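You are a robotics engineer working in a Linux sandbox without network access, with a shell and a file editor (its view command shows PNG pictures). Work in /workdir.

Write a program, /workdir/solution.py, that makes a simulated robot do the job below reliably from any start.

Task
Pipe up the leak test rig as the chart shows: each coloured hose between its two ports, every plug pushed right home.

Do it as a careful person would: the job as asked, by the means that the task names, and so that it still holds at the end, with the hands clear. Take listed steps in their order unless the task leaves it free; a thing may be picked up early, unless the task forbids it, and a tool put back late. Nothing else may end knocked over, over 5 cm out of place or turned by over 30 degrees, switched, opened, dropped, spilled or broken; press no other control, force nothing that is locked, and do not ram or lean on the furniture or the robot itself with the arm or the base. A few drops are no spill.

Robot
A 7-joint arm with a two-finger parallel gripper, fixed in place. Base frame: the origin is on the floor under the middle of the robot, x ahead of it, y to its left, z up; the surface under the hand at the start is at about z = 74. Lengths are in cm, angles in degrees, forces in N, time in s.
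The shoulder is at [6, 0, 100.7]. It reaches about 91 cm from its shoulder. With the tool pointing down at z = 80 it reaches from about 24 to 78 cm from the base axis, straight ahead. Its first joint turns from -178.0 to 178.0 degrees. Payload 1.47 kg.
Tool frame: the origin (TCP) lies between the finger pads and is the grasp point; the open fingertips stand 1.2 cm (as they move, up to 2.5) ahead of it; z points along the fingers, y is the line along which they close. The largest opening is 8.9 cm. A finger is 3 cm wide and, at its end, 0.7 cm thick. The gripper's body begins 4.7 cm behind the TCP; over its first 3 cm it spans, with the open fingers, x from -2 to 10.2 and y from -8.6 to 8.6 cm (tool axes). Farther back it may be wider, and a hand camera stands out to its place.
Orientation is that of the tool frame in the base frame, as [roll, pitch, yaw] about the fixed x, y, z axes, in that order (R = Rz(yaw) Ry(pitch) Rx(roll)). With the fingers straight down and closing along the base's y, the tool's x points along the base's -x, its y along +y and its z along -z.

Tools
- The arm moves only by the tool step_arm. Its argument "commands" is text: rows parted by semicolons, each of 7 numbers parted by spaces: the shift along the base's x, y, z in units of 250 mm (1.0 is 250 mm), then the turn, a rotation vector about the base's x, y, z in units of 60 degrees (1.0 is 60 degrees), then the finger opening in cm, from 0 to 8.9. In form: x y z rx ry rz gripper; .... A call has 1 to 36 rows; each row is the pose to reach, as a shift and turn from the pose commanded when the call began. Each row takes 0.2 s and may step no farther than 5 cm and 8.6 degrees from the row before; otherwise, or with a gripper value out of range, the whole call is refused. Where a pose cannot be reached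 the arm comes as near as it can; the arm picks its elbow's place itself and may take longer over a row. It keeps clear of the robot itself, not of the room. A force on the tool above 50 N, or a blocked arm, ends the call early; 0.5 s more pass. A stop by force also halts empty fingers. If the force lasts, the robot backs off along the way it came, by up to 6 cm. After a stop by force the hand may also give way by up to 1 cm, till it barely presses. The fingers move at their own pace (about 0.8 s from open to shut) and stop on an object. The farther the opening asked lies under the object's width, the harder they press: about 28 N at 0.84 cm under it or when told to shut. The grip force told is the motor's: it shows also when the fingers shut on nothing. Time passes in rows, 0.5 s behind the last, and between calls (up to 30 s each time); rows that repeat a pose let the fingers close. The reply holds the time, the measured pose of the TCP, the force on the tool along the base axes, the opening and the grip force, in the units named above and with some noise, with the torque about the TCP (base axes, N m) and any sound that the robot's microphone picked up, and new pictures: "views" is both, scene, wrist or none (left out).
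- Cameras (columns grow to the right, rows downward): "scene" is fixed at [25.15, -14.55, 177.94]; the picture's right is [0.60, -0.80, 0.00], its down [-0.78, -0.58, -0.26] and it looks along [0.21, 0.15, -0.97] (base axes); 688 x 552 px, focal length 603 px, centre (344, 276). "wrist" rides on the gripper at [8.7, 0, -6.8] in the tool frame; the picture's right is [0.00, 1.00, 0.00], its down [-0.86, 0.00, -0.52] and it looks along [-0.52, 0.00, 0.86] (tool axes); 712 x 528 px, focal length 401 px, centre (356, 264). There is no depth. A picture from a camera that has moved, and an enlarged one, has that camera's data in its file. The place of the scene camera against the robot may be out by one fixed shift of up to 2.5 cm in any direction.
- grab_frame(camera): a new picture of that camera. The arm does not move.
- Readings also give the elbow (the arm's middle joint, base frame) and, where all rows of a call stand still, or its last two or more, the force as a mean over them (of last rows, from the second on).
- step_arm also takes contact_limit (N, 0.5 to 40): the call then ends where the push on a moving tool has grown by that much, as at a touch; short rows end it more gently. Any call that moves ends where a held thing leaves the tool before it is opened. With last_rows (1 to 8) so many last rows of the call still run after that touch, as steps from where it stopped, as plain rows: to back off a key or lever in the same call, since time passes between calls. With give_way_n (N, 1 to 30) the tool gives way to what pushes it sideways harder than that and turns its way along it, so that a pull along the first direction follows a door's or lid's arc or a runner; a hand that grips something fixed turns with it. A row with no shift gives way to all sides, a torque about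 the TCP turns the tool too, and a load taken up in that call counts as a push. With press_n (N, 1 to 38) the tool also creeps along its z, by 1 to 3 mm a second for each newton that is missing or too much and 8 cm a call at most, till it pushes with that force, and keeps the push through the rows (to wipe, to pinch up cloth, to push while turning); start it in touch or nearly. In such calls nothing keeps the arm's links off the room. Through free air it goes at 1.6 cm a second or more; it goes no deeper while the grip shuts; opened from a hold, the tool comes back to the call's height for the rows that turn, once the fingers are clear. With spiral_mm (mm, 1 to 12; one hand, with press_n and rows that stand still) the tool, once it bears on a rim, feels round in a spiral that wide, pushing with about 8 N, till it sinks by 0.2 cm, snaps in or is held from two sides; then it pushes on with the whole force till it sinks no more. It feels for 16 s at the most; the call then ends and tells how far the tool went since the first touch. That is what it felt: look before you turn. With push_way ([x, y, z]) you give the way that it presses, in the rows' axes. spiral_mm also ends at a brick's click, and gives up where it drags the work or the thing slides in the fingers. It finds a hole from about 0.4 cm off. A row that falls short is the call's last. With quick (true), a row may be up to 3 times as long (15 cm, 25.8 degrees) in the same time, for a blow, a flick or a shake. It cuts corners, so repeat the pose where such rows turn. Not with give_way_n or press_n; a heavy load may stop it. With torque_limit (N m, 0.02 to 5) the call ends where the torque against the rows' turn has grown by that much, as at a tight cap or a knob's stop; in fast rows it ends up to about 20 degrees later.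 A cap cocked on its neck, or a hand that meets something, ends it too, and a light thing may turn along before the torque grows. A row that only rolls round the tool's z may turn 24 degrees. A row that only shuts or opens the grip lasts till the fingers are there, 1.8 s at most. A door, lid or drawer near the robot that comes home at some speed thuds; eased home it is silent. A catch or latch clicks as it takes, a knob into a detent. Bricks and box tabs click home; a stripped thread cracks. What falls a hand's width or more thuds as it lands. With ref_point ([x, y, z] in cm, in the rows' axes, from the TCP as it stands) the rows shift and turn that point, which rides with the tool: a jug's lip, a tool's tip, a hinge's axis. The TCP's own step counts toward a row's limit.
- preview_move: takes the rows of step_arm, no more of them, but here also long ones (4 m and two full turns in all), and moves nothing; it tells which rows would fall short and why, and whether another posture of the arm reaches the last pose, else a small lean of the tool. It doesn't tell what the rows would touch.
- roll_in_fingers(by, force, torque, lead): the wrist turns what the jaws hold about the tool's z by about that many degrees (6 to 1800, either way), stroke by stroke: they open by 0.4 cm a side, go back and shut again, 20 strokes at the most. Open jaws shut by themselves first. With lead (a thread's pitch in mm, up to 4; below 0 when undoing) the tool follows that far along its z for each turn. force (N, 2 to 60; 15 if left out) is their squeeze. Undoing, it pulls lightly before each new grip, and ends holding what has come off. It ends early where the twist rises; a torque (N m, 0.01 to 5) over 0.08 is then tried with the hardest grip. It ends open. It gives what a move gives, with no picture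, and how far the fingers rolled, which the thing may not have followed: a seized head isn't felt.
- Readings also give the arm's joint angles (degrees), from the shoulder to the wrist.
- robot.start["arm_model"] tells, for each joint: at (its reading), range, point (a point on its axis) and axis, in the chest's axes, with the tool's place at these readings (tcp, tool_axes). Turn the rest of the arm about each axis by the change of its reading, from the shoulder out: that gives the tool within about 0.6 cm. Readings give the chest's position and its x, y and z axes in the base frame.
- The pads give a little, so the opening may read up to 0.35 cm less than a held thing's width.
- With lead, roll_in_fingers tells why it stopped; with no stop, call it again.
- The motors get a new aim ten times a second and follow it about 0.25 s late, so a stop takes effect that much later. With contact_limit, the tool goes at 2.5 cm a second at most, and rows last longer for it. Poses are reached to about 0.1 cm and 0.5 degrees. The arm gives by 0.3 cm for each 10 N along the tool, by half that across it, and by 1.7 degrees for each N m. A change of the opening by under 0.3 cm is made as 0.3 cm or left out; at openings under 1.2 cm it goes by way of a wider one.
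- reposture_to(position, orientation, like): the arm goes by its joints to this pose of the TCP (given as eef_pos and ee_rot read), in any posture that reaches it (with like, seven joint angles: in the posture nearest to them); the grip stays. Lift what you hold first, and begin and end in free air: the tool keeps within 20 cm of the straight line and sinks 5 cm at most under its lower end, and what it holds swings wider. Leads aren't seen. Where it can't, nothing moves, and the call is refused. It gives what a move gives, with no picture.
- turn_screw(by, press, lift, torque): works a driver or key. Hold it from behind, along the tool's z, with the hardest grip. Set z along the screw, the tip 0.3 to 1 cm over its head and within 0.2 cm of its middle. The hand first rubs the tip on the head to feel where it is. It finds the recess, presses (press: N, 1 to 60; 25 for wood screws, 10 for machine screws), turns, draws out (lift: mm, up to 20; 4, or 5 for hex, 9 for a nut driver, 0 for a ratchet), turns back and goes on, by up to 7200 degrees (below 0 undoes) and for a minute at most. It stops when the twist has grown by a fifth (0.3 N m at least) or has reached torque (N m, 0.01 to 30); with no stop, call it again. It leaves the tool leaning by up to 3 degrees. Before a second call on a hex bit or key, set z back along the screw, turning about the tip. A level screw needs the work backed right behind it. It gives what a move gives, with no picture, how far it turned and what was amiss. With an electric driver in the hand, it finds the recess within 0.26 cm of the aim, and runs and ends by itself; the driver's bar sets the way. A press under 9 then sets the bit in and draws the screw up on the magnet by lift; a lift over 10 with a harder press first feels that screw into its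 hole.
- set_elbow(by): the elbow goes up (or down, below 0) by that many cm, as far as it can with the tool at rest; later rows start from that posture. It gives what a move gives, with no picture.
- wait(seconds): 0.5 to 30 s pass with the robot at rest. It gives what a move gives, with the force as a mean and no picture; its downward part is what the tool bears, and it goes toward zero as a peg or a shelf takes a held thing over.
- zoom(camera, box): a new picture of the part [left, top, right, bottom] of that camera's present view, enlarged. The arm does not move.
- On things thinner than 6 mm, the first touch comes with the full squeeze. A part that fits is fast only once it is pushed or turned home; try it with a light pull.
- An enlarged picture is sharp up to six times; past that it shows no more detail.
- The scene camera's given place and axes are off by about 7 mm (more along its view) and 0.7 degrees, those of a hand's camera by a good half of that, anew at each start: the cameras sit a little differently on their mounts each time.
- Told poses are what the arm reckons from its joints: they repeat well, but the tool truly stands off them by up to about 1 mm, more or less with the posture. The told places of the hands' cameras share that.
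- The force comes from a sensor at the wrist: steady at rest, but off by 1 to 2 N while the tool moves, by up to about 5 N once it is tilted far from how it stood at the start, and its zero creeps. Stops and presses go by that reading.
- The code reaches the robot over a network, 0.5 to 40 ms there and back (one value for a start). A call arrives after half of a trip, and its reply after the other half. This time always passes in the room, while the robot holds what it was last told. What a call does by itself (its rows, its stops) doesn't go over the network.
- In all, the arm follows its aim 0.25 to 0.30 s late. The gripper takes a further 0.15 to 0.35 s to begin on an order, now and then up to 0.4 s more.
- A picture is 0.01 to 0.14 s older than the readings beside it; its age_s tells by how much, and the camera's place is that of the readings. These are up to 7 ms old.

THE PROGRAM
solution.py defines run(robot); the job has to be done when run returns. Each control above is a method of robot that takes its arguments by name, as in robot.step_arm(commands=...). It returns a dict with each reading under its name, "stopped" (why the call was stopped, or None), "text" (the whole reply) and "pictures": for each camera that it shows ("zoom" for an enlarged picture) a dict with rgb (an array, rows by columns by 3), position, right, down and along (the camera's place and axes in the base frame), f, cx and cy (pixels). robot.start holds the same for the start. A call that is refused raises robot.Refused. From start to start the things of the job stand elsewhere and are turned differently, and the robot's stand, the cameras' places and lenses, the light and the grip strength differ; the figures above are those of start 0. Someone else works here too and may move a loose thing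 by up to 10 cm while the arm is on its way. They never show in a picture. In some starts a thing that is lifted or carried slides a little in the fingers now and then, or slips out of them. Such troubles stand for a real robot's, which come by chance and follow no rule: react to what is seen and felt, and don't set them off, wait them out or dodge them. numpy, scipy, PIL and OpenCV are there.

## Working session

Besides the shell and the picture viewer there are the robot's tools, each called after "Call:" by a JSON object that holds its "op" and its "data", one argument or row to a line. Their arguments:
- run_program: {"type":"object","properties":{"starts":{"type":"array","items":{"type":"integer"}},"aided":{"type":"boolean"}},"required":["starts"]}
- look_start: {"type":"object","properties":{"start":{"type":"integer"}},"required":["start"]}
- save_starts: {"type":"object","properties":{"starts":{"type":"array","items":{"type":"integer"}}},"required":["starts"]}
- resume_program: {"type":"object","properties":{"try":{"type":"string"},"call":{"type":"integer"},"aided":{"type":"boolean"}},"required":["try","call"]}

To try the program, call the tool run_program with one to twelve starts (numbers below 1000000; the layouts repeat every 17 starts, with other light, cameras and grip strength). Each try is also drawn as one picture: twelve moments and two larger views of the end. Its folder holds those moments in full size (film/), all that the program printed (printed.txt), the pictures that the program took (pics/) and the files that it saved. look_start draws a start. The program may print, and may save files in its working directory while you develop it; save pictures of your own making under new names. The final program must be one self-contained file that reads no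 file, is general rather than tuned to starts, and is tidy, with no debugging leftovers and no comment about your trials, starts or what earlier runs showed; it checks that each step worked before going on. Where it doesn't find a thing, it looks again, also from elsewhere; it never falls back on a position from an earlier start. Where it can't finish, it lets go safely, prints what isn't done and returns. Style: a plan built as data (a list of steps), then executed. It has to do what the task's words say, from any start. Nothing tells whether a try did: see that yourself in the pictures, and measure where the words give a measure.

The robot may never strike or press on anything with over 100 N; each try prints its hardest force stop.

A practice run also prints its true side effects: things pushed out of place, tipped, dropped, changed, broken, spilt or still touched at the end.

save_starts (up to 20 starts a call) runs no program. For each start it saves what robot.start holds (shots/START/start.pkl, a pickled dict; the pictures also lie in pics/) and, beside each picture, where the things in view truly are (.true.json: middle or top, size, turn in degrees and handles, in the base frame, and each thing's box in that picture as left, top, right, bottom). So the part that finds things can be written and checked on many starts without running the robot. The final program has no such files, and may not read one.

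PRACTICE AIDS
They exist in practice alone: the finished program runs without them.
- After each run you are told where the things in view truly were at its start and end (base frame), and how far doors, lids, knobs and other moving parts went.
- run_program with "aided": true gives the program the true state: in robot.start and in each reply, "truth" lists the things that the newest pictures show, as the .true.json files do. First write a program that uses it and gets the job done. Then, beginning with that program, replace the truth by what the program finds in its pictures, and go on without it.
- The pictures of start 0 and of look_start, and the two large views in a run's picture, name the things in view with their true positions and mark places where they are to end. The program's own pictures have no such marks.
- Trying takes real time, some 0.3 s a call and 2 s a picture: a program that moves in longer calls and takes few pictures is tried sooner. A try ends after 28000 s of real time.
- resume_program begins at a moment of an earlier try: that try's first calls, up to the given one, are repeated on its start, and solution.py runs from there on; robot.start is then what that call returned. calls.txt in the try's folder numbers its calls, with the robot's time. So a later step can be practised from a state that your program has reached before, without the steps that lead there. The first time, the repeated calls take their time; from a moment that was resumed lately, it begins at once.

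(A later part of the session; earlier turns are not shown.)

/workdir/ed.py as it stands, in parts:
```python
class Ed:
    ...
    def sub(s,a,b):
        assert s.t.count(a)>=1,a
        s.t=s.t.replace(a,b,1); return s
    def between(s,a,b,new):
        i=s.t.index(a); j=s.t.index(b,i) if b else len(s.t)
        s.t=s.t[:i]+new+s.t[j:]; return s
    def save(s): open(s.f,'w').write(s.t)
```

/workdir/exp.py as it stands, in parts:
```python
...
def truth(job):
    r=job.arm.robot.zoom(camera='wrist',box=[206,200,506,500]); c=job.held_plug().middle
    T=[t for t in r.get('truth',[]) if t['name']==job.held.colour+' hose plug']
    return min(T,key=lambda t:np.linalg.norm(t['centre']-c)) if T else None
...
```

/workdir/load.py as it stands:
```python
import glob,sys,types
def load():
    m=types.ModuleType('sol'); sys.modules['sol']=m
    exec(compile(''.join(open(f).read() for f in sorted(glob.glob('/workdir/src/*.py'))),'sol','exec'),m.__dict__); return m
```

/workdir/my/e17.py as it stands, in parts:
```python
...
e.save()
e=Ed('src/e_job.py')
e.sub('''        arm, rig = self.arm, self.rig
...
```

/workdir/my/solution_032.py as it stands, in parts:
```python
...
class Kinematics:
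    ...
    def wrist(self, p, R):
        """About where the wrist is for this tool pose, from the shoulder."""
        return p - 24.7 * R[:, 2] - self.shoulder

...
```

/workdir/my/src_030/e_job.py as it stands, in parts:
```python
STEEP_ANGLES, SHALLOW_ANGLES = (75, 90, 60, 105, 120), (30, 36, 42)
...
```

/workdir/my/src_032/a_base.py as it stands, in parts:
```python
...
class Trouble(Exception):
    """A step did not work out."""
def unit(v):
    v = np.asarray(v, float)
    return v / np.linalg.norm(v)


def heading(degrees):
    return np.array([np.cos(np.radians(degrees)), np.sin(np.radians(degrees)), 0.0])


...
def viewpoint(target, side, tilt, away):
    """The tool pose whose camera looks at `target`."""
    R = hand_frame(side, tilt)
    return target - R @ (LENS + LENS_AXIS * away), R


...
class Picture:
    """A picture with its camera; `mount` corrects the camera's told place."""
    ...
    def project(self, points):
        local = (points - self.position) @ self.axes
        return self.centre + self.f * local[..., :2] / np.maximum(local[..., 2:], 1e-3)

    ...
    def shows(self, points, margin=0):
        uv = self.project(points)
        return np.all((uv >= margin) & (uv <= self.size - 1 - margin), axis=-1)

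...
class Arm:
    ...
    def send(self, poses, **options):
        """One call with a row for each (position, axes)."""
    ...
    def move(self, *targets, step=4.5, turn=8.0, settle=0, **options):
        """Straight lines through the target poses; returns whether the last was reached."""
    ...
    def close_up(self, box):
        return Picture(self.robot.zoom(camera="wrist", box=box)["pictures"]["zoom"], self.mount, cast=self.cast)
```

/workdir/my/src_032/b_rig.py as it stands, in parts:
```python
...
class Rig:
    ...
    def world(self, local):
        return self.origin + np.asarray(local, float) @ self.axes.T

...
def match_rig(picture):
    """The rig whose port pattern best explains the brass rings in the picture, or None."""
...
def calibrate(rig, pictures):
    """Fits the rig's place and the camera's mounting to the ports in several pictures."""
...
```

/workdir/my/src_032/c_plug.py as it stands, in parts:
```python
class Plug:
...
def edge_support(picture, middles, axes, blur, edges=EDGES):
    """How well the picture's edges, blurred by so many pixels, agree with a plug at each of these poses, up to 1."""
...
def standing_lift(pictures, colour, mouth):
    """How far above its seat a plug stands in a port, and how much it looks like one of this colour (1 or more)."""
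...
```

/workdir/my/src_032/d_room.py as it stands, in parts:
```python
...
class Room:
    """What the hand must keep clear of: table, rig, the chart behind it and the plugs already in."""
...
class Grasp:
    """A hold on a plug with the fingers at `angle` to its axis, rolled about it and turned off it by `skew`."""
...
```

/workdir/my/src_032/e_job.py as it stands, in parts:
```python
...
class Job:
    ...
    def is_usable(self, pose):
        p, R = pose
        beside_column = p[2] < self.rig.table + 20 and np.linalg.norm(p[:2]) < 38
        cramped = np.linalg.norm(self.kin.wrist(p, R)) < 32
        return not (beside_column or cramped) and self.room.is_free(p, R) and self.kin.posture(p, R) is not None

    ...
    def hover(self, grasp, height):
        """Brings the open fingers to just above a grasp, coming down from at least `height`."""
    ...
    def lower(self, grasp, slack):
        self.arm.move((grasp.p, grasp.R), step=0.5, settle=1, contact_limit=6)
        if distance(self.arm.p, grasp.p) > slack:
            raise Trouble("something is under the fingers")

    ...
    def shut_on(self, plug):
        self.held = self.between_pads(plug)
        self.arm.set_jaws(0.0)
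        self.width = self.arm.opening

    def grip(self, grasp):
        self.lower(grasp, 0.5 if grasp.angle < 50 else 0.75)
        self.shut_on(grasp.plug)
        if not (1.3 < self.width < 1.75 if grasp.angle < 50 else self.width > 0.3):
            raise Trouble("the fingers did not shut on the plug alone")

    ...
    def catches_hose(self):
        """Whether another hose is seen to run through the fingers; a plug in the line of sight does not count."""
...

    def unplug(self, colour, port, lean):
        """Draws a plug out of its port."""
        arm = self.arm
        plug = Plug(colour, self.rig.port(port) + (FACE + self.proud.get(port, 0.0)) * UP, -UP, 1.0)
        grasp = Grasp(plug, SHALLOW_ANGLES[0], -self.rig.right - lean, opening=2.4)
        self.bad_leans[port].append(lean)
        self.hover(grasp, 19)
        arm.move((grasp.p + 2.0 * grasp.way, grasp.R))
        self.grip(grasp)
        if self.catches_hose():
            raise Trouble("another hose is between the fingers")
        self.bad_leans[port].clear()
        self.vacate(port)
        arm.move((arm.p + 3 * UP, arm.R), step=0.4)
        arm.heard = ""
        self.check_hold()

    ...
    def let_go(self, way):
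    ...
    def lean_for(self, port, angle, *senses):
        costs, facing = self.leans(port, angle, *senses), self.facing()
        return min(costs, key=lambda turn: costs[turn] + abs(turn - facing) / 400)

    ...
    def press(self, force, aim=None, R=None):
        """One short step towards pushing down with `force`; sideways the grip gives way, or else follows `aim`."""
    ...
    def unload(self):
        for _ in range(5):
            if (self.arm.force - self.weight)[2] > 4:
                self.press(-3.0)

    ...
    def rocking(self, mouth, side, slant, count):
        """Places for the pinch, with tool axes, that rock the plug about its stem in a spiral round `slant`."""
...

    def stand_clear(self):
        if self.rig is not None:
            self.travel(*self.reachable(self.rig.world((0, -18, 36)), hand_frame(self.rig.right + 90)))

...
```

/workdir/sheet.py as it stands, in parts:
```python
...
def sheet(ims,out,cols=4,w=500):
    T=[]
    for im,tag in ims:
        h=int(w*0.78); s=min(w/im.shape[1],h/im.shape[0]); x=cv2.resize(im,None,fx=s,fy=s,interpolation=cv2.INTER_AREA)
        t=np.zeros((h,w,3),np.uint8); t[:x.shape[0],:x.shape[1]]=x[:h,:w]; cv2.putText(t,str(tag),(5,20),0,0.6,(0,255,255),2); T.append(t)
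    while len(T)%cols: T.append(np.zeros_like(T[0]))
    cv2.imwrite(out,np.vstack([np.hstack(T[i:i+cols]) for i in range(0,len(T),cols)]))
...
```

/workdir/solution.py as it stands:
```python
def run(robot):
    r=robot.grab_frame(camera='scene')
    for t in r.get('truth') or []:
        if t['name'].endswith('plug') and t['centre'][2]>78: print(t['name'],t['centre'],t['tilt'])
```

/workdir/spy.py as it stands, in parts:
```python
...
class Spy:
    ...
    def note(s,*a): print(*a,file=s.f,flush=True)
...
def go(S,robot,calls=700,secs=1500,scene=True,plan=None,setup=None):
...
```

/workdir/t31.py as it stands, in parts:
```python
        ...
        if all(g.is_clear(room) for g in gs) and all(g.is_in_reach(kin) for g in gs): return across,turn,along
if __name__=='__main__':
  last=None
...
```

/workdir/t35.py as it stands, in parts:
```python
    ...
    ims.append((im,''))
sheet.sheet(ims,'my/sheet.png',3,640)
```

Call:
{"op": "resume_program", "data": {
  "try": "032_start125",
  "call": 85,
  "aided": true
}}

```text
start 125: the program ran to its end; ended at 139 s after 1 calls; force stops 0; side effects: none; picture: runs/034_start125/film.png
truly, at the start (base frame, cm): blue air hose middle [40.9, 14.4, 74.3]; blue hose plug middle [30.2, 15.9, 74.7], turned -87.0 degrees; blue hose plug middle [30.4, 11.7, 74.7], turned -87.0 degrees; red air hose middle [39.0, -30.6, 74.3]; red hose plug middle [28.9, -26.9, 74.7], turned -98.0 degrees; red hose plug middle [28.2, -31.1, 74.7], turned -98.0 degrees; yellow air hose middle [37.8, 22.4, 74.3]; yellow hose plug middle [27.3, 25.0, 74.7], turned -92.0 degrees; yellow hose plug middle [27.2, 20.8, 74.7], turned -92.0 degrees; green air hose middle [50.3, 27.3, 74.3]; green hose plug middle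 [39.9, 30.2, 74.7], turned -95.0 degrees; green hose plug middle [39.6, 26.0, 74.7], turned -95.0 degrees; white air hose middle [47.1, -39.5, 74.3]; white hose plug middle [37.3, -43.9, 74.7], turned -54.0 degrees; white hose plug middle [39.8, -47.3, 74.7], turned -54.0 degrees
truly, at the end (base frame, cm): blue air hose middle [34.3, 10.0, 80.1]; blue hose plug middle [31.5, -1.5, 74.8], turned -17.0 degrees; blue hose plug middle [41.6, 7.6, 79.9], turned 8.0 degrees; red air hose middle [39.0, -30.6, 74.3]; red hose plug middle [28.9, -26.9, 74.7], turned -98.0 degrees; red hose plug middle [28.2, -31.1, 74.7], turned -98.0 degrees; yellow air hose middle [37.8, 22.4, 74.3]; yellow hose plug middle [27.3, 25.0, 74.7], turned -92.0 degrees; yellow hose plug middle [27.2, 20.8, 74.7], turned -92.0 degrees; green air hose middle [50.3, 27.3, 74.3]; green hose plug middle [39.9, 30.2, 74.7], turned -95.0 degrees; green hose plug middle [39.6, 26.0, 74.7], turned -95.0 degrees; white air hose middle [47.1, -39.5, 74.3]; white hose plug middle [37.3, -43.9, 74.7], turned -54.0 degrees; white hose plug middle [39.8, -47.3, 74.7], turned -54.0 degrees
blue hose plug [41.6, 7.6, 79.9] 3
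```

Call:
{"op": "resume_program", "data": {
  "try": "032_start125",
  "call": 134,
  "aided": true
}}

```text
start 125: the program ran to its end; ended at 197 s after 1 calls; force stops 0; side effects: none; picture: runs/035_start125/film.png
truly, at the start (base frame, cm): blue air hose middle [40.9, 14.4, 74.3]; blue hose plug middle [30.2, 15.9, 74.7], turned -87.0 degrees; blue hose plug middle [30.4, 11.7, 74.7], turned -87.0 degrees; red air hose middle [39.0, -30.6, 74.3]; red hose plug middle [28.9, -26.9, 74.7], turned -98.0 degrees; red hose plug middle [28.2, -31.1, 74.7], turned -98.0 degrees; yellow air hose middle [37.8, 22.4, 74.3]; yellow hose plug middle [27.3, 25.0, 74.7], turned -92.0 degrees; yellow hose plug middle [27.2, 20.8, 74.7], turned -92.0 degrees; green air hose middle [50.3, 27.3, 74.3]; green hose plug middle [39.9, 30.2, 74.7], turned -95.0 degrees; green hose plug middle [39.6, 26.0, 74.7], turned -95.0 degrees; white air hose middle [47.1, -39.5, 74.3]; white hose plug middle [37.3, -43.9, 74.7], turned -54.0 degrees; white hose plug middle [39.8, -47.3, 74.7], turned -54.0 degrees
truly, at the end (base frame, cm): blue air hose middle [34.3, 10.0, 80.1]; blue hose plug middle [31.5, -1.5, 74.8], turned -17.0 degrees; blue hose plug middle [41.6, 7.6, 79.9], turned 8.0 degrees; red air hose middle [39.0, -30.6, 74.3]; red hose plug middle [28.9, -26.9, 74.7], turned -98.0 degrees; red hose plug middle [28.2, -31.1, 74.7], turned -98.0 degrees; yellow air hose middle [37.8, 22.4, 74.3]; yellow hose plug middle [27.3, 25.0, 74.7], turned -92.0 degrees; yellow hose plug middle [27.2, 20.8, 74.7], turned -92.0 degrees; green air hose middle [50.3, 27.3, 74.3]; green hose plug middle [39.9, 30.2, 74.7], turned -95.0 degrees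; green hose plug middle [39.6, 26.0, 74.7], turned -95.0 degrees; white air hose middle [47.1, -39.5, 74.3]; white hose plug middle [37.3, -43.9, 74.7], turned -54.0 degrees; white hose plug middle [39.8, -47.3, 74.7], turned -54.0 degrees
blue hose plug [41.6, 7.6, 79.9] 3
```

```bash
cd /workdir; cp my/solution_032.py solution.py; cat > t38.py <<'E'
import sys,glob,json,os,numpy as np,cv2
from load import load; S=load()
run=sys.argv[1]; ports=sys.argv[2].split(','); a,b=int(sys.argv[3]),int(sys.argv[4])
fs=sorted((int(os.path.basename(f).split('_')[0]),f) for f in glob.glob(run+'/pics/*wrist.png'))
def data(f):
    d=json.load(open(f[:-4]+'.json')); d=d.get('camera',d); d['rgb']=cv2.imread(f)[...,::-1].copy(); return d
print(fs[:3], list(data(fs[0][1])))
E
PYTHONPATH=.:$PYTHONPATH python t38.py runs/032_start125 AIR 0 100; ls runs/032_start125/pics | head -20; cat runs/032_start125/pics/*002*.json
```

```text
[(0, 'runs/032_start125/pics/000_wrist.png'), (2, 'runs/032_start125/pics/002_wrist.png'), (4, 'runs/032_start125/pics/004_wrist.png')] ['position', 'right', 'down', 'along', 'f', 'cx', 'cy', 'age_s', 'rgb']
000_scene.json
000_scene.png
000_wrist.json
000_wrist.png
002_wrist.json
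002_wrist.png
004_wrist.json
004_wrist.png
007_wrist.json
007_wrist.png
009_wrist.json
009_wrist.png
017_wrist.json
017_wrist.png
020_wrist.json
020_wrist.png
023_wrist.json
023_wrist.png
025_wrist.json
025_wrist.png
{"position": [47.99, 11.49, 104.21], "right": [0.985, -0.1722, -0.0009], "down": [-0.1469, -0.8431, 0.5174], "along": [-0.0898, -0.5095, -0.8557], "f": 400.8, "cx": 356.0, "cy": 264.0, "age_s": 0.014}
```

```bash
cd /workdir; cat > t38.py <<'E'
import sys,glob,json,os,numpy as np,cv2
from load import load; S=load()
def data(f):
    d=json.load(open(f[:-4]+'.json')); d['rgb']=cv2.imread(f)[...,::-1].copy(); return d
def setup(run):
    fs=sorted((int(os.path.basename(f).split('_')[0]),f) for f in glob.glob(run+'/pics/*wrist.png'))
    k=0
    while (rig:=S.match_rig(S.Picture(data(fs[k][1])))) is None: k+=1
    rig,mount=S.calibrate(rig,[S.Picture(data(f)) for _,f in fs[k+1:k+6]])
    return fs,rig,mount
if __name__=='__main__':
    run=sys.argv[1]; fs,rig,mount=setup(run); print(rig.origin,rig.right)
    rows=[]
    for spec in sys.argv[2:]:
        port,a,b=spec.split(':'); m=rig.port(port); colour=[c for c,*p in S.CHART if port in p][0]; ims=[]
        for n,f in fs:
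            if not int(a)<=n<=int(b): continue
            P=S.Picture(data(f),mount,rig)
            if not P.shows(m+np.outer((0,4),S.UP),20).all(): continue
            s=S.unit(m-P.position)
            if -s[2]>0.85: continue
            lift,look=S.standing_lift([P],colour,m)
            if look<0.9: continue
            ac=S.unit(np.cross(s,S.UP)); g=np.stack(np.meshgrid(np.linspace(-1.6,1.6,128),np.linspace(3.2,-1.6,192)),-1)
            px=P.project(m+g[...,:1]*ac+g[...,1:]*S.UP).astype(np.float32)
            im=cv2.remap(cv2.imread(f),px,None,cv2.INTER_CUBIC); im=cv2.convertScaleAbs(im,alpha=1.5)
            cv2.putText(im,f'{n} {lift:.1f} e{np.degrees(np.arcsin(-s[2])):.0f}',(2,12),0,0.42,(0,255,255),1); ims.append(im)
        ims=[ims[i] for i in np.unique(np.linspace(0,len(ims)-1,10).round().astype(int))] if ims else []
        rows.append(np.hstack(ims+[np.zeros((192,128,3),np.uint8)]*(10-len(ims))))
    cv2.imwrite('my/sheet.png',np.vstack(rows))
E
PYTHONPATH=.:$PYTHONPATH python t38.py runs/032_start125 AIR:50:230 AIR:230:900 IN:150:900 SHUT:280:440 SHUT:440:900 OPEN:200:900
```

```text
[50.35895788 -7.2498468  73.96965541] -90.01275994510819
```

View /workdir/my/sheet.png

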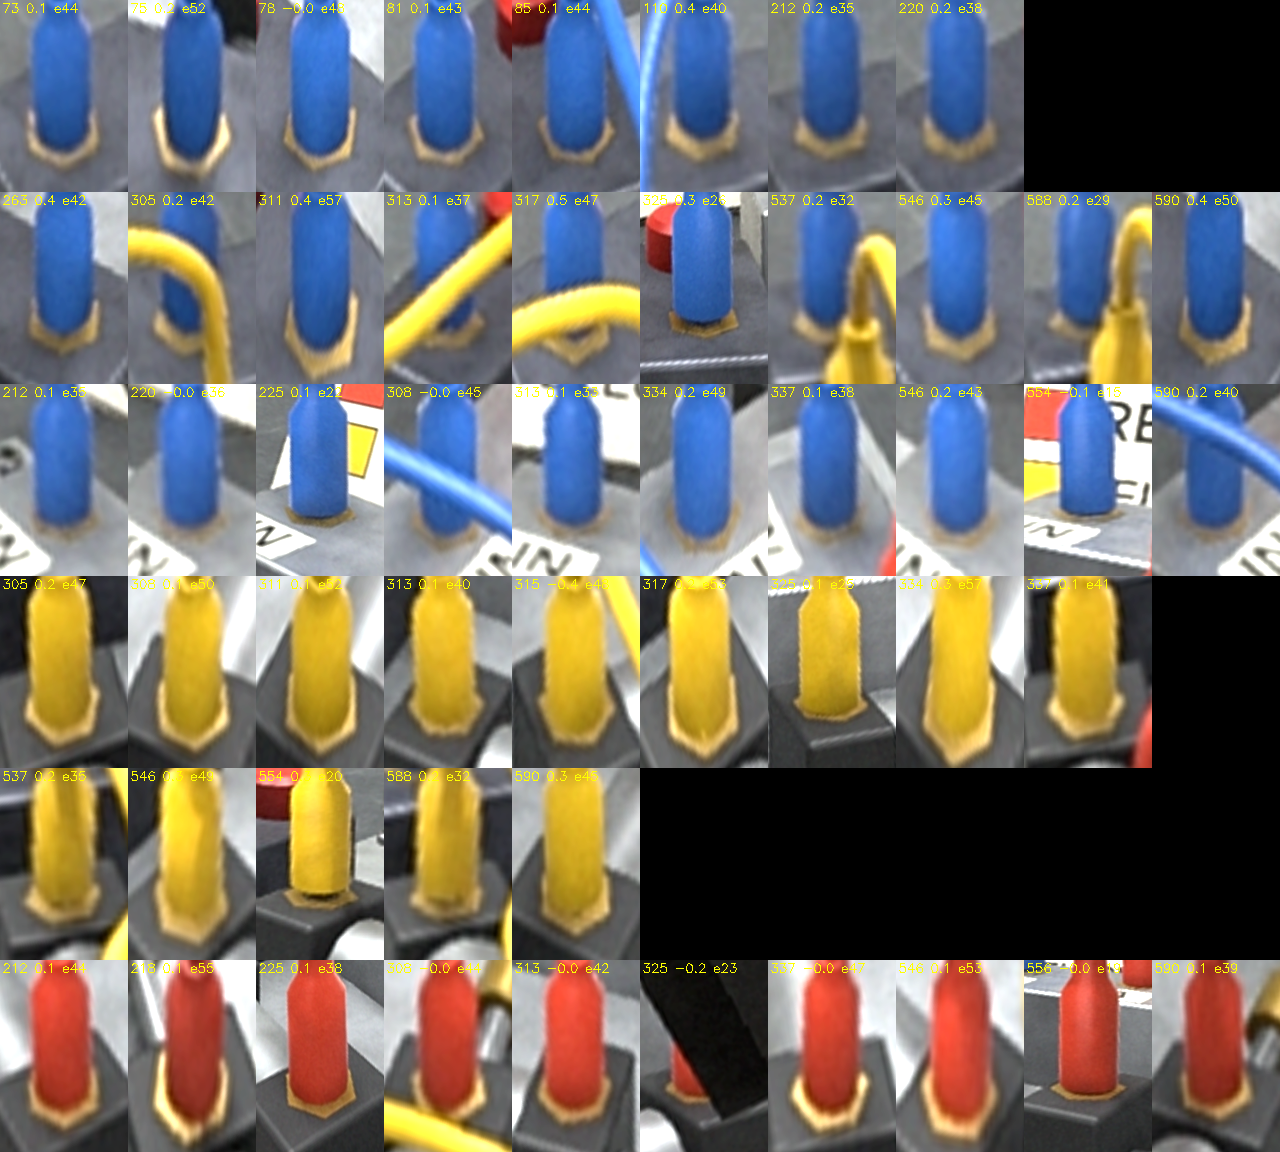

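```bash
cd /workdir; cat > t39.py <<'E'
import sys,glob,numpy as np,cv2,pickle,os
from t38 import *
def lifts_in(P,rig):
    out={}
    lifts=np.arange(-0.4,0.8,0.02); E=S.EDGES[S.EDGES[:,0]<1]
    for colour,*ports in S.CHART:
        for port in ports:
            m=rig.port(port)
            if not P.shows(m+np.outer((0,5),S.UP),8).all(): continue
            mid=m+np.outer(S.FACE+lifts,S.UP)
            sh=S.edge_support(P,mid,np.broadcast_to(-S.UP,mid.shape),0.5,E)
            out[port]=(lifts[sh.argmax()],sh.max())
    return out
for run in sorted(glob.glob('runs/032_*')):
    fs,rig,mount=setup(run); print(run)
    for n,f in fs[-3:]:
        P=S.Picture(data(f),mount,rig); o=lifts_in(P,rig); med=np.median([v[0] for v in o.values()])
        print(f'  e{np.degrees(np.arcsin(-P.axes[2,2])):.0f} med{med:5.2f} ',' '.join(f'{p}{o[p][0]-med:+.2f}/{o[p][1]:.1f}' for p in S.PORTS if p in o))
E
PYTHONPATH=.:$PYTHONPATH python t39.py
```

```text
runs/032_start112
  e60 med  nan  
  e39 med-0.04  IN+0.14/0.5 A-0.04/0.6 B+0.06/0.6 C-0.18/0.6 D+0.00/0.6 AIR+0.00/0.5 SHUT-0.08/0.7 OPEN+0.00/0.7 FILL+0.06/0.5 SENSE+0.04/0.7
  e39 med 0.14  IN-0.04/0.6 A+0.02/0.5 B+0.00/0.6 C+0.00/0.5 D+0.04/0.6 AIR+0.08/0.6 SHUT+0.04/0.6 OPEN+0.00/0.7 FILL-0.16/0.7 SENSE-0.08/0.6
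runs/032_start113
  e28 med 0.04  IN+0.00/0.4 A+0.00/0.5 B+0.00/0.4 C+0.04/0.7 D-0.32/0.4 AIR+0.62/0.2 SHUT+0.28/0.2 OPEN-0.32/0.2 FILL+0.10/0.6 SENSE-0.02/0.6
  e39 med 0.02  IN+0.00/0.6 A-0.12/0.7 B-0.04/0.7 C+0.00/0.6 D+0.48/0.6 AIR+0.18/0.6 SHUT-0.04/0.7 OPEN+0.04/0.7 FILL-0.04/0.6 SENSE+0.20/0.7
  e39 med 0.02  IN+0.02/0.6 A-0.04/0.6 B-0.02/0.6 C-0.08/0.6 D+0.10/0.6 AIR+0.04/0.6 SHUT-0.28/0.6 OPEN+0.02/0.6 FILL-0.06/0.7 SENSE+0.06/0.6
runs/032_start114
  e39 med 0.08  IN-0.06/0.6 A-0.04/0.7 B-0.02/0.7 C-0.06/0.6 D+0.10/0.6 AIR+0.02/0.6 SHUT-0.06/0.7 OPEN+0.02/0.7 FILL+0.22/0.5 SENSE+0.08/0.7
  e59 med 0.02  IN-0.02/0.6 A-0.08/0.7 B-0.28/0.6 C-0.04/0.6 D+0.22/0.7 AIR+0.02/0.7 SHUT+0.02/0.7 OPEN+0.10/0.7 FILL+0.72/0.6 SENSE-0.16/0.4
  e39 med 0.08  IN+0.00/0.6 A-0.28/0.6 B-0.02/0.6 C-0.10/0.5 D+0.18/0.7 AIR+0.04/0.7 SHUT+0.00/0.7 OPEN+0.08/0.7 FILL-0.04/0.7 SENSE+0.12/0.6
runs/032_start115
  e20 med 0.59  IN-0.49/0.5 A+0.13/0.4 B-0.53/0.4 C+0.05/0.2 AIR+0.21/0.4 SHUT+0.17/0.2 OPEN-0.05/0.1 FILL-0.57/0.4
  e39 med-0.01  IN-0.05/0.6 A+0.01/0.6 B-0.01/0.7 C-0.07/0.6 D+0.05/0.7 AIR-0.03/0.6 SHUT-0.07/0.7 OPEN+0.11/0.7 FILL+0.15/0.6 SENSE+0.01/0.7
  e39 med 0.11  IN+0.17/0.6 A+0.03/0.7 B-0.09/0.7 C-0.05/0.6 D-0.05/0.6 AIR+0.01/0.7 SHUT-0.01/0.7 OPEN+0.09/0.7 FILL-0.09/0.7 SENSE+0.11/0.6
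runs/032_start116
  e74 med 0.04  OPEN+0.00/0.6
  e38 med 0.03  IN-0.07/0.5 A-0.05/0.7 B+0.01/0.7 C+0.03/0.6 D+0.11/0.7 AIR-0.01/0.6 SHUT-0.31/0.6 OPEN+0.11/0.7 FILL-0.41/0.5 SENSE+0.09/0.7
  e39 med 0.10  IN+0.06/0.6 A-0.10/0.6 B-0.08/0.7 C-0.08/0.6 D+0.64/0.6 AIR+0.16/0.7 SHUT+0.00/0.7 OPEN+0.00/0.7 FILL-0.14/0.6 SENSE+0.04/0.6
runs/032_start117
  e39 med 0.09  IN-0.37/0.5 A-0.09/0.6 B-0.05/0.6 C+0.05/0.6 D+0.01/0.7 AIR+0.03/0.5 SHUT-0.01/0.6 OPEN+0.13/0.6 FILL-0.45/0.4 SENSE+0.05/0.6
  e59 med 0.15  IN-0.17/0.7 A-0.19/0.6 B+0.21/0.5 C-0.09/0.6 D+0.01/0.7 AIR-0.01/0.6 SHUT+0.03/0.7 OPEN+0.11/0.7 FILL+0.47/0.6 SENSE-0.07/0.5
  e39 med 0.11  IN+0.09/0.6 A-0.01/0.6 B-0.07/0.6 C+0.01/0.6 D+0.15/0.5 AIR+0.05/0.6 SHUT-0.03/0.6 OPEN-0.05/0.6 FILL-0.11/0.7 SENSE+0.09/0.6
runs/032_start118
  e39 med 0.08  IN+0.10/0.5 A-0.04/0.6 B-0.10/0.7 C-0.10/0.7 D+0.04/0.7 AIR+0.06/0.6 SHUT-0.08/0.6 OPEN-0.34/0.6 FILL+0.22/0.6 SENSE+0.04/0.7
  e59 med 0.06  IN-0.06/0.6 A+0.10/0.7 B+0.22/0.6 C-0.06/0.6 D+0.18/0.7 AIR-0.06/0.6 SHUT+0.02/0.7 OPEN-0.06/0.5 FILL+0.54/0.7 SENSE-0.02/0.5
  e39 med 0.05  IN-0.03/0.6 A-0.01/0.6 B-0.01/0.6 C-0.03/0.5 D+0.23/0.6 AIR+0.07/0.7 SHUT+0.01/0.7 OPEN+0.13/0.7 FILL-0.03/0.8 SENSE+0.13/0.6
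runs/032_start119
  e78 med 0.06  OPEN+0.00/0.6
  e39 med-0.05  IN-0.05/0.6 A+0.45/0.6 B+0.01/0.6 C-0.01/0.6 D+0.13/0.7 AIR+0.17/0.6 SHUT-0.27/0.7 OPEN-0.25/0.6 FILL-0.03/0.6 SENSE+0.21/0.7
  e39 med 0.05  IN+0.01/0.6 A-0.05/0.6 B-0.01/0.6 C+0.09/0.5 D+0.27/0.5 AIR+0.15/0.6 SHUT-0.13/0.6 OPEN+0.15/0.6 FILL-0.07/0.6 SENSE-0.23/0.5
runs/032_start120
  e38 med 0.14  IN-0.10/0.5 A-0.10/0.6 B-0.08/0.6 C-0.02/0.6 D+0.30/0.6 AIR+0.02/0.5 SHUT-0.12/0.6 OPEN+0.08/0.7 FILL+0.18/0.5 SENSE+0.10/0.7
  e60 med 0.13  IN-0.17/0.5 A-0.13/0.6 B-0.05/0.6 C-0.27/0.5 D+0.19/0.7 AIR-0.01/0.6 SHUT+0.01/0.7 OPEN+0.15/0.6 FILL+0.67/0.6 SENSE+0.07/0.6
  e38 med 0.05  IN-0.03/0.6 A-0.05/0.6 B-0.03/0.6 C+0.01/0.6 D+0.25/0.6 AIR+0.03/0.7 SHUT-0.01/0.6 OPEN+0.07/0.7 FILL-0.09/0.6 SENSE+0.17/0.6
runs/032_start121
  e39 med 0.13  IN-0.05/0.6 A-0.17/0.7 B-0.09/0.7 C-0.13/0.6 D+0.07/0.6 AIR+0.01/0.6 SHUT+0.29/0.5 OPEN-0.01/0.7 FILL+0.25/0.5 SENSE+0.07/0.7
  e60 med 0.16  IN-0.30/0.6 A-0.18/0.7 B-0.14/0.6 C-0.42/0.5 D+0.16/0.7 AIR-0.02/0.7 SHUT+0.28/0.6 OPEN+0.02/0.7 FILL+0.62/0.6 SENSE+0.08/0.6
  e39 med 0.17  IN-0.01/0.6 A-0.09/0.5 B-0.19/0.7 C+0.03/0.5 D+0.13/0.6 AIR+0.01/0.7 SHUT+0.09/0.6 OPEN-0.31/0.7 FILL-0.23/0.7 SENSE+0.01/0.6
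runs/032_start125
  e46 med 0.01  C-0.05/0.8 OPEN+0.05/0.7
  e39 med 0.09  IN-0.21/0.5 A-0.17/0.6 B-0.15/0.6 C-0.11/0.6 D+0.03/0.7 AIR+0.07/0.6 SHUT+0.15/0.6 OPEN+0.01/0.6 FILL+0.19/0.6 SENSE-0.01/0.7
  e39 med 0.10  IN+0.14/0.6 A-0.10/0.7 B-0.16/0.6 C-0.04/0.6 D+0.70/0.6 AIR+0.30/0.7 SHUT+0.22/0.6 OPEN+0.00/0.7 FILL-0.10/0.6 SENSE+0.00/0.6
runs/032_start127
  e86 med  nan  
  e39 med 0.02  IN+0.04/0.7 A-0.04/0.6 B-0.04/0.7 C+0.10/0.6 D+0.14/0.6 AIR-0.08/0.6 SHUT+0.04/0.6 OPEN-0.04/0.7 FILL-0.40/0.5 SENSE+0.04/0.7
  e39 med 0.14  IN-0.02/0.7 A+0.00/0.7 B-0.06/0.7 C+0.10/0.6 D-0.12/0.5 AIR+0.04/0.7 SHUT+0.00/0.5 OPEN+0.00/0.7 FILL-0.10/0.8 SENSE+0.16/0.6
numpy/_core/fromnumeric.py:3860: RuntimeWarning: Mean of empty slice.
  return _methods._mean(a, axis=axis, dtype=dtype,
numpy/_core/_methods.py:144: RuntimeWarning: invalid value encountered in scalar divide
  ret = ret.dtype.type(ret / rcount)
```

```bash
cd /workdir; cat > t40.py <<'E'
import pickle,numpy as np,itertools,types
from load import load; S=load()
V=[((6,-5,6),-35,-36,32),((-6,-5,6),215,-36,32),((3,-5,6),-65,-36,32),((-3,-5,6),245,-36,32),((0,-5,6),-90,-36,32)]
for k in range(17):
    st=pickle.load(open(f'shots/{k}/start.pkl','rb')); job=S.Job(types.SimpleNamespace(start=st))
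    rig=S.match_rig(S.Picture(st['pictures']['wrist']))
    if rig is None: print(k,'no rig'); continue
    job.rig=rig; job.room=S.Room(rig,S.PORTS)
    changes = sorted(itertools.product((0, -25, 25), (0, 12, 24), (0, 7)), key=lambda change: np.abs(change).sum())
    out=[]
    for spot,side,tilt,away in V:
        out.append(next((c for c in changes if job.is_usable(S.viewpoint(rig.world(spot),rig.right+side+c[0],tilt+c[1],away+c[2]))),None))
    print(k,rig.origin.round(),out)
E
PYTHONPATH=.:$PYTHONPATH python t40.py; cat ed.py; cat my/dev_solution.py
```

```text
0 no rig
1 [ 56. -12.  74.] [(0, 0, 7), (0, 0, 7), (0, 0, 0), (0, 24, 7), (0, 24, 7)]
2 [55. 45. 74.] [(0, 0, 7), (0, 0, 7), (0, 0, 0), (0, 0, 0), (0, 12, 0)]
3 no rig
4 [49. 38. 74.] [(0, 0, 7), (0, 0, 7), (0, 0, 0), (0, 12, 7), (0, 24, 7)]
5 [51. 41. 74.] [(0, 0, 7), (0, 0, 7), (0, 0, 0), (0, 12, 7), (0, 12, 0)]
6 [50. -7. 74.] [(0, 0, 7), (0, 0, 7), (0, 12, 7), (-25, 0, 7), (25, 24, 7)]
7 [56.  3. 74.] [(0, 0, 7), (0, 0, 7), (0, 24, 7), (0, 12, 7), (0, 24, 7)]
8 [48. 45. 74.] [(0, 0, 7), (0, 0, 7), (0, 0, 0), (0, 0, 0), (0, 12, 0)]
9 no rig
10 [45. 41. 74.] [(0, 0, 7), (0, 0, 7), (0, 12, 7), (0, 12, 7), (0, 24, 7)]
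11 [40. 44. 74.] [(0, 0, 7), (0, 0, 7), (0, 12, 7), (0, 0, 0), (-25, 0, 0)]
12 [55. 45. 74.] [(0, 0, 7), (0, 0, 7), (0, 0, 0), (0, 0, 0), (0, 12, 0)]
13 [48. 45. 74.] [(0, 0, 7), (0, 0, 7), (0, 0, 0), (0, 0, 0), (0, 12, 0)]
14 no rig
15 no rig
16 [55. 45. 74.] [(0, 0, 7), (0, 0, 7), (0, 0, 0), (0, 0, 0), (0, 12, 0)]
class Ed:
    def __init__(s,f): s.f='/workdir/'+f; s.t=open(s.f).read()
    def sub(s,a,b):
        assert s.t.count(a)>=1,a
        s.t=s.t.replace(a,b,1); return s
    def between(s,a,b,new):
        i=s.t.index(a); j=s.t.index(b,i) if b else len(s.t)
        s.t=s.t[:i]+new+s.t[j:]; return s
    def save(s): open(s.f,'w').write(s.t)
import sys
sys.path.insert(0,'/workdir')
from load import load; S=load()
import spy
def run(robot): spy.go(S,robot,calls=1500,secs=2500)
```

```bash
cd /workdir; cat > my/e18.py <<'E'
from ed import Ed
e=Ed('src/e_job.py')
e.between('    def unplug(self, colour, port, lean):','        self.grip(grasp)\n        if self.catches_hose():\n            raise Trouble("another hose is between the fingers")\n        self.bad_leans[port].clear()','''    def near_standing(self, colour, port, lean, shift=0.0):
        """Brings the open fingers to just above a plug that stands in its port; returns the grasp."""
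        plug = Plug(colour, self.rig.port(port) + (FACE + self.proud.get(port, 0.0)) * UP, -UP, 1.0)
        grasp = Grasp(plug, SHALLOW_ANGLES[0], -self.rig.right - lean, opening=2.4, shift=shift)
        self.bad_leans[port].append(lean)
        self.hover(grasp, 19)
        self.arm.move((grasp.p + 2.0 * grasp.way, grasp.R))
        return grasp

    def unplug(self, colour, port, lean):
        """Draws a plug out of its port."""
        arm, grasp = self.arm, self.near_standing(colour, port, lean)
''')
e.sub('    def stand_clear(self):','''    def push_down(self, colour, port):
        """Takes a plug that has crept up in its port by its neck, and pushes it right home again."""
        lean = self.lean_for(port, SHALLOW_ANGLES[0], 1, -1)
        self.inspected = False
        try:
            grasp = self.near_standing(colour, port, lean, NECK_SHIFT)
            self.lower(grasp, 0.5)
            self.weight = self.arm.force
            self.shut_on(grasp.plug)
            if self.width < 0.3:
                raise Trouble("the fingers missed the plug")
            for aim, R in self.rocking(self.rig.port(port), self.rig.right + lean, np.zeros(3), 4):
                self.press(22.0, aim, R)
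            self.unload()
        finally:
            if self.arm.jaws < 8:
                self.let_go(unit(heading(self.rig.right + lean) + 0.8 * UP))

    def stand_clear(self):''')
e.save()
E
PYTHONPATH=. python my/e18.py; sed -n '/def near_standing/,/def vacate/p' src/e_job.py
cat > my/dev_lift.py <<'E'
import sys,pickle,numpy as np
sys.path.insert(0,'/workdir')
from load import load; S=load()
import spy
V=[((5,-5,6),-30,-36,39),((4,-5,6),-52,-36,36),((-4,-5,6),232,-36,36),((-5,-5,6),210,-36,39)]
def run(robot):
    def setup(S,sp):
        sc=S.Job.stand_clear
        def colour_of(p): return [c for c,*q in S.CHART if p in q][0]
        def lifts(job):
            r=sp.grab_frame(camera='scene'); out={}
            for p in S.PORTS:
                m=job.rig.port(p); tt=sp.truth.get(colour_of(p)+' hose plug') or []
                t=min(tt,key=lambda t:np.linalg.norm(t['centre']-m),default=None)
                out[p]=round(t['centre'][2]-74.9-S.PORTS[p][2],1) if t and np.linalg.norm((t['centre']-m)[:2])<0.5 else None
            return out
        def shoot(job,name):
            seen={}
            for k,view in enumerate(V):
                for pic in job.look([view]):
                    seen.update({p:z for p,z in lifts(job).items() if z is not None})
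                    for p in sorted(job.room.filled):
                        c=job.rig.port(p)+1.5*S.UP
                        if pic.shows(c,60):
                            u,v=pic.project(c); sp.tag=f'Z {name} {k} {p}'
                            job.arm.close_up([int(u-59),int(v-44),int(u+59),int(v+44)])
                    sp.tag=''
            print(name,seen); sp.note('LIFTS',name,seen); pickle.dump(seen,open(f'lifts_{name}.pkl','wb'))
        def stand_clear(job):
            arm=job.arm; rng=np.random.default_rng(int(arm.reading['clock']*10))
            shoot(job,'a')
            chosen=[str(p) for p in rng.permutation(sorted(job.room.filled))[:3]]
            for p,want in zip(chosen,(0.2,0.1,0.2)):
                try:
                    lean=job.lean_for(p,30,1,-1); g=job.near_standing(colour_of(p),p,lean); job.grip(g); job.bad_leans[p].clear()
                    p0,R0=arm.p,arm.R; hist=[]
                    for k in range(1,12):
                        arm.send([(p0+0.07*k*S.UP,R0)]*2); z=lifts(job)[p]; hist.append((z,round(arm.force[2])))
                        if z is None or z>=want: break
                    print('pull',p,lean,hist)
                except S.Trouble as e: print('pull',p,e)
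                job.let_go(S.unit(S.heading(job.rig.right+lean)+0.8*S.UP))
            shoot(job,'b')
            for p in chosen:
                sp.note('> push_down',p)
                try: job.push_down(colour_of(p),p)
                except S.Trouble as e: print('push',p,e)
                print('pushed',p,job.width,{a:b for a,b in lifts(job).items() if b})
            shoot(job,'c')
            sc(job)
        S.Job.stand_clear=stand_clear
    spy.go(S,robot,calls=1700,secs=2600,scene=False,setup=setup)
E
cp my/dev_lift.py solution.py
```

```text
    def near_standing(self, colour, port, lean, shift=0.0):
        """Brings the open fingers to just above a plug that stands in its port; returns the grasp."""
        plug = Plug(colour, self.rig.port(port) + (FACE + self.proud.get(port, 0.0)) * UP, -UP, 1.0)
        grasp = Grasp(plug, SHALLOW_ANGLES[0], -self.rig.right - lean, opening=2.4, shift=shift)
        self.bad_leans[port].append(lean)
        self.hover(grasp, 19)
        self.arm.move((grasp.p + 2.0 * grasp.way, grasp.R))
        return grasp

    def unplug(self, colour, port, lean):
        """Draws a plug out of its port."""
        arm, grasp = self.arm, self.near_standing(colour, port, lean)
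        self.grip(grasp)
        if self.catches_hose():
            raise Trouble("another hose is between the fingers")
        self.bad_leans[port].clear()
        self.vacate(port)
        arm.move((arm.p + 3 * UP, arm.R), step=0.4)
        arm.heard = ""
        self.check_hold()

    def vacate(self, port):
```

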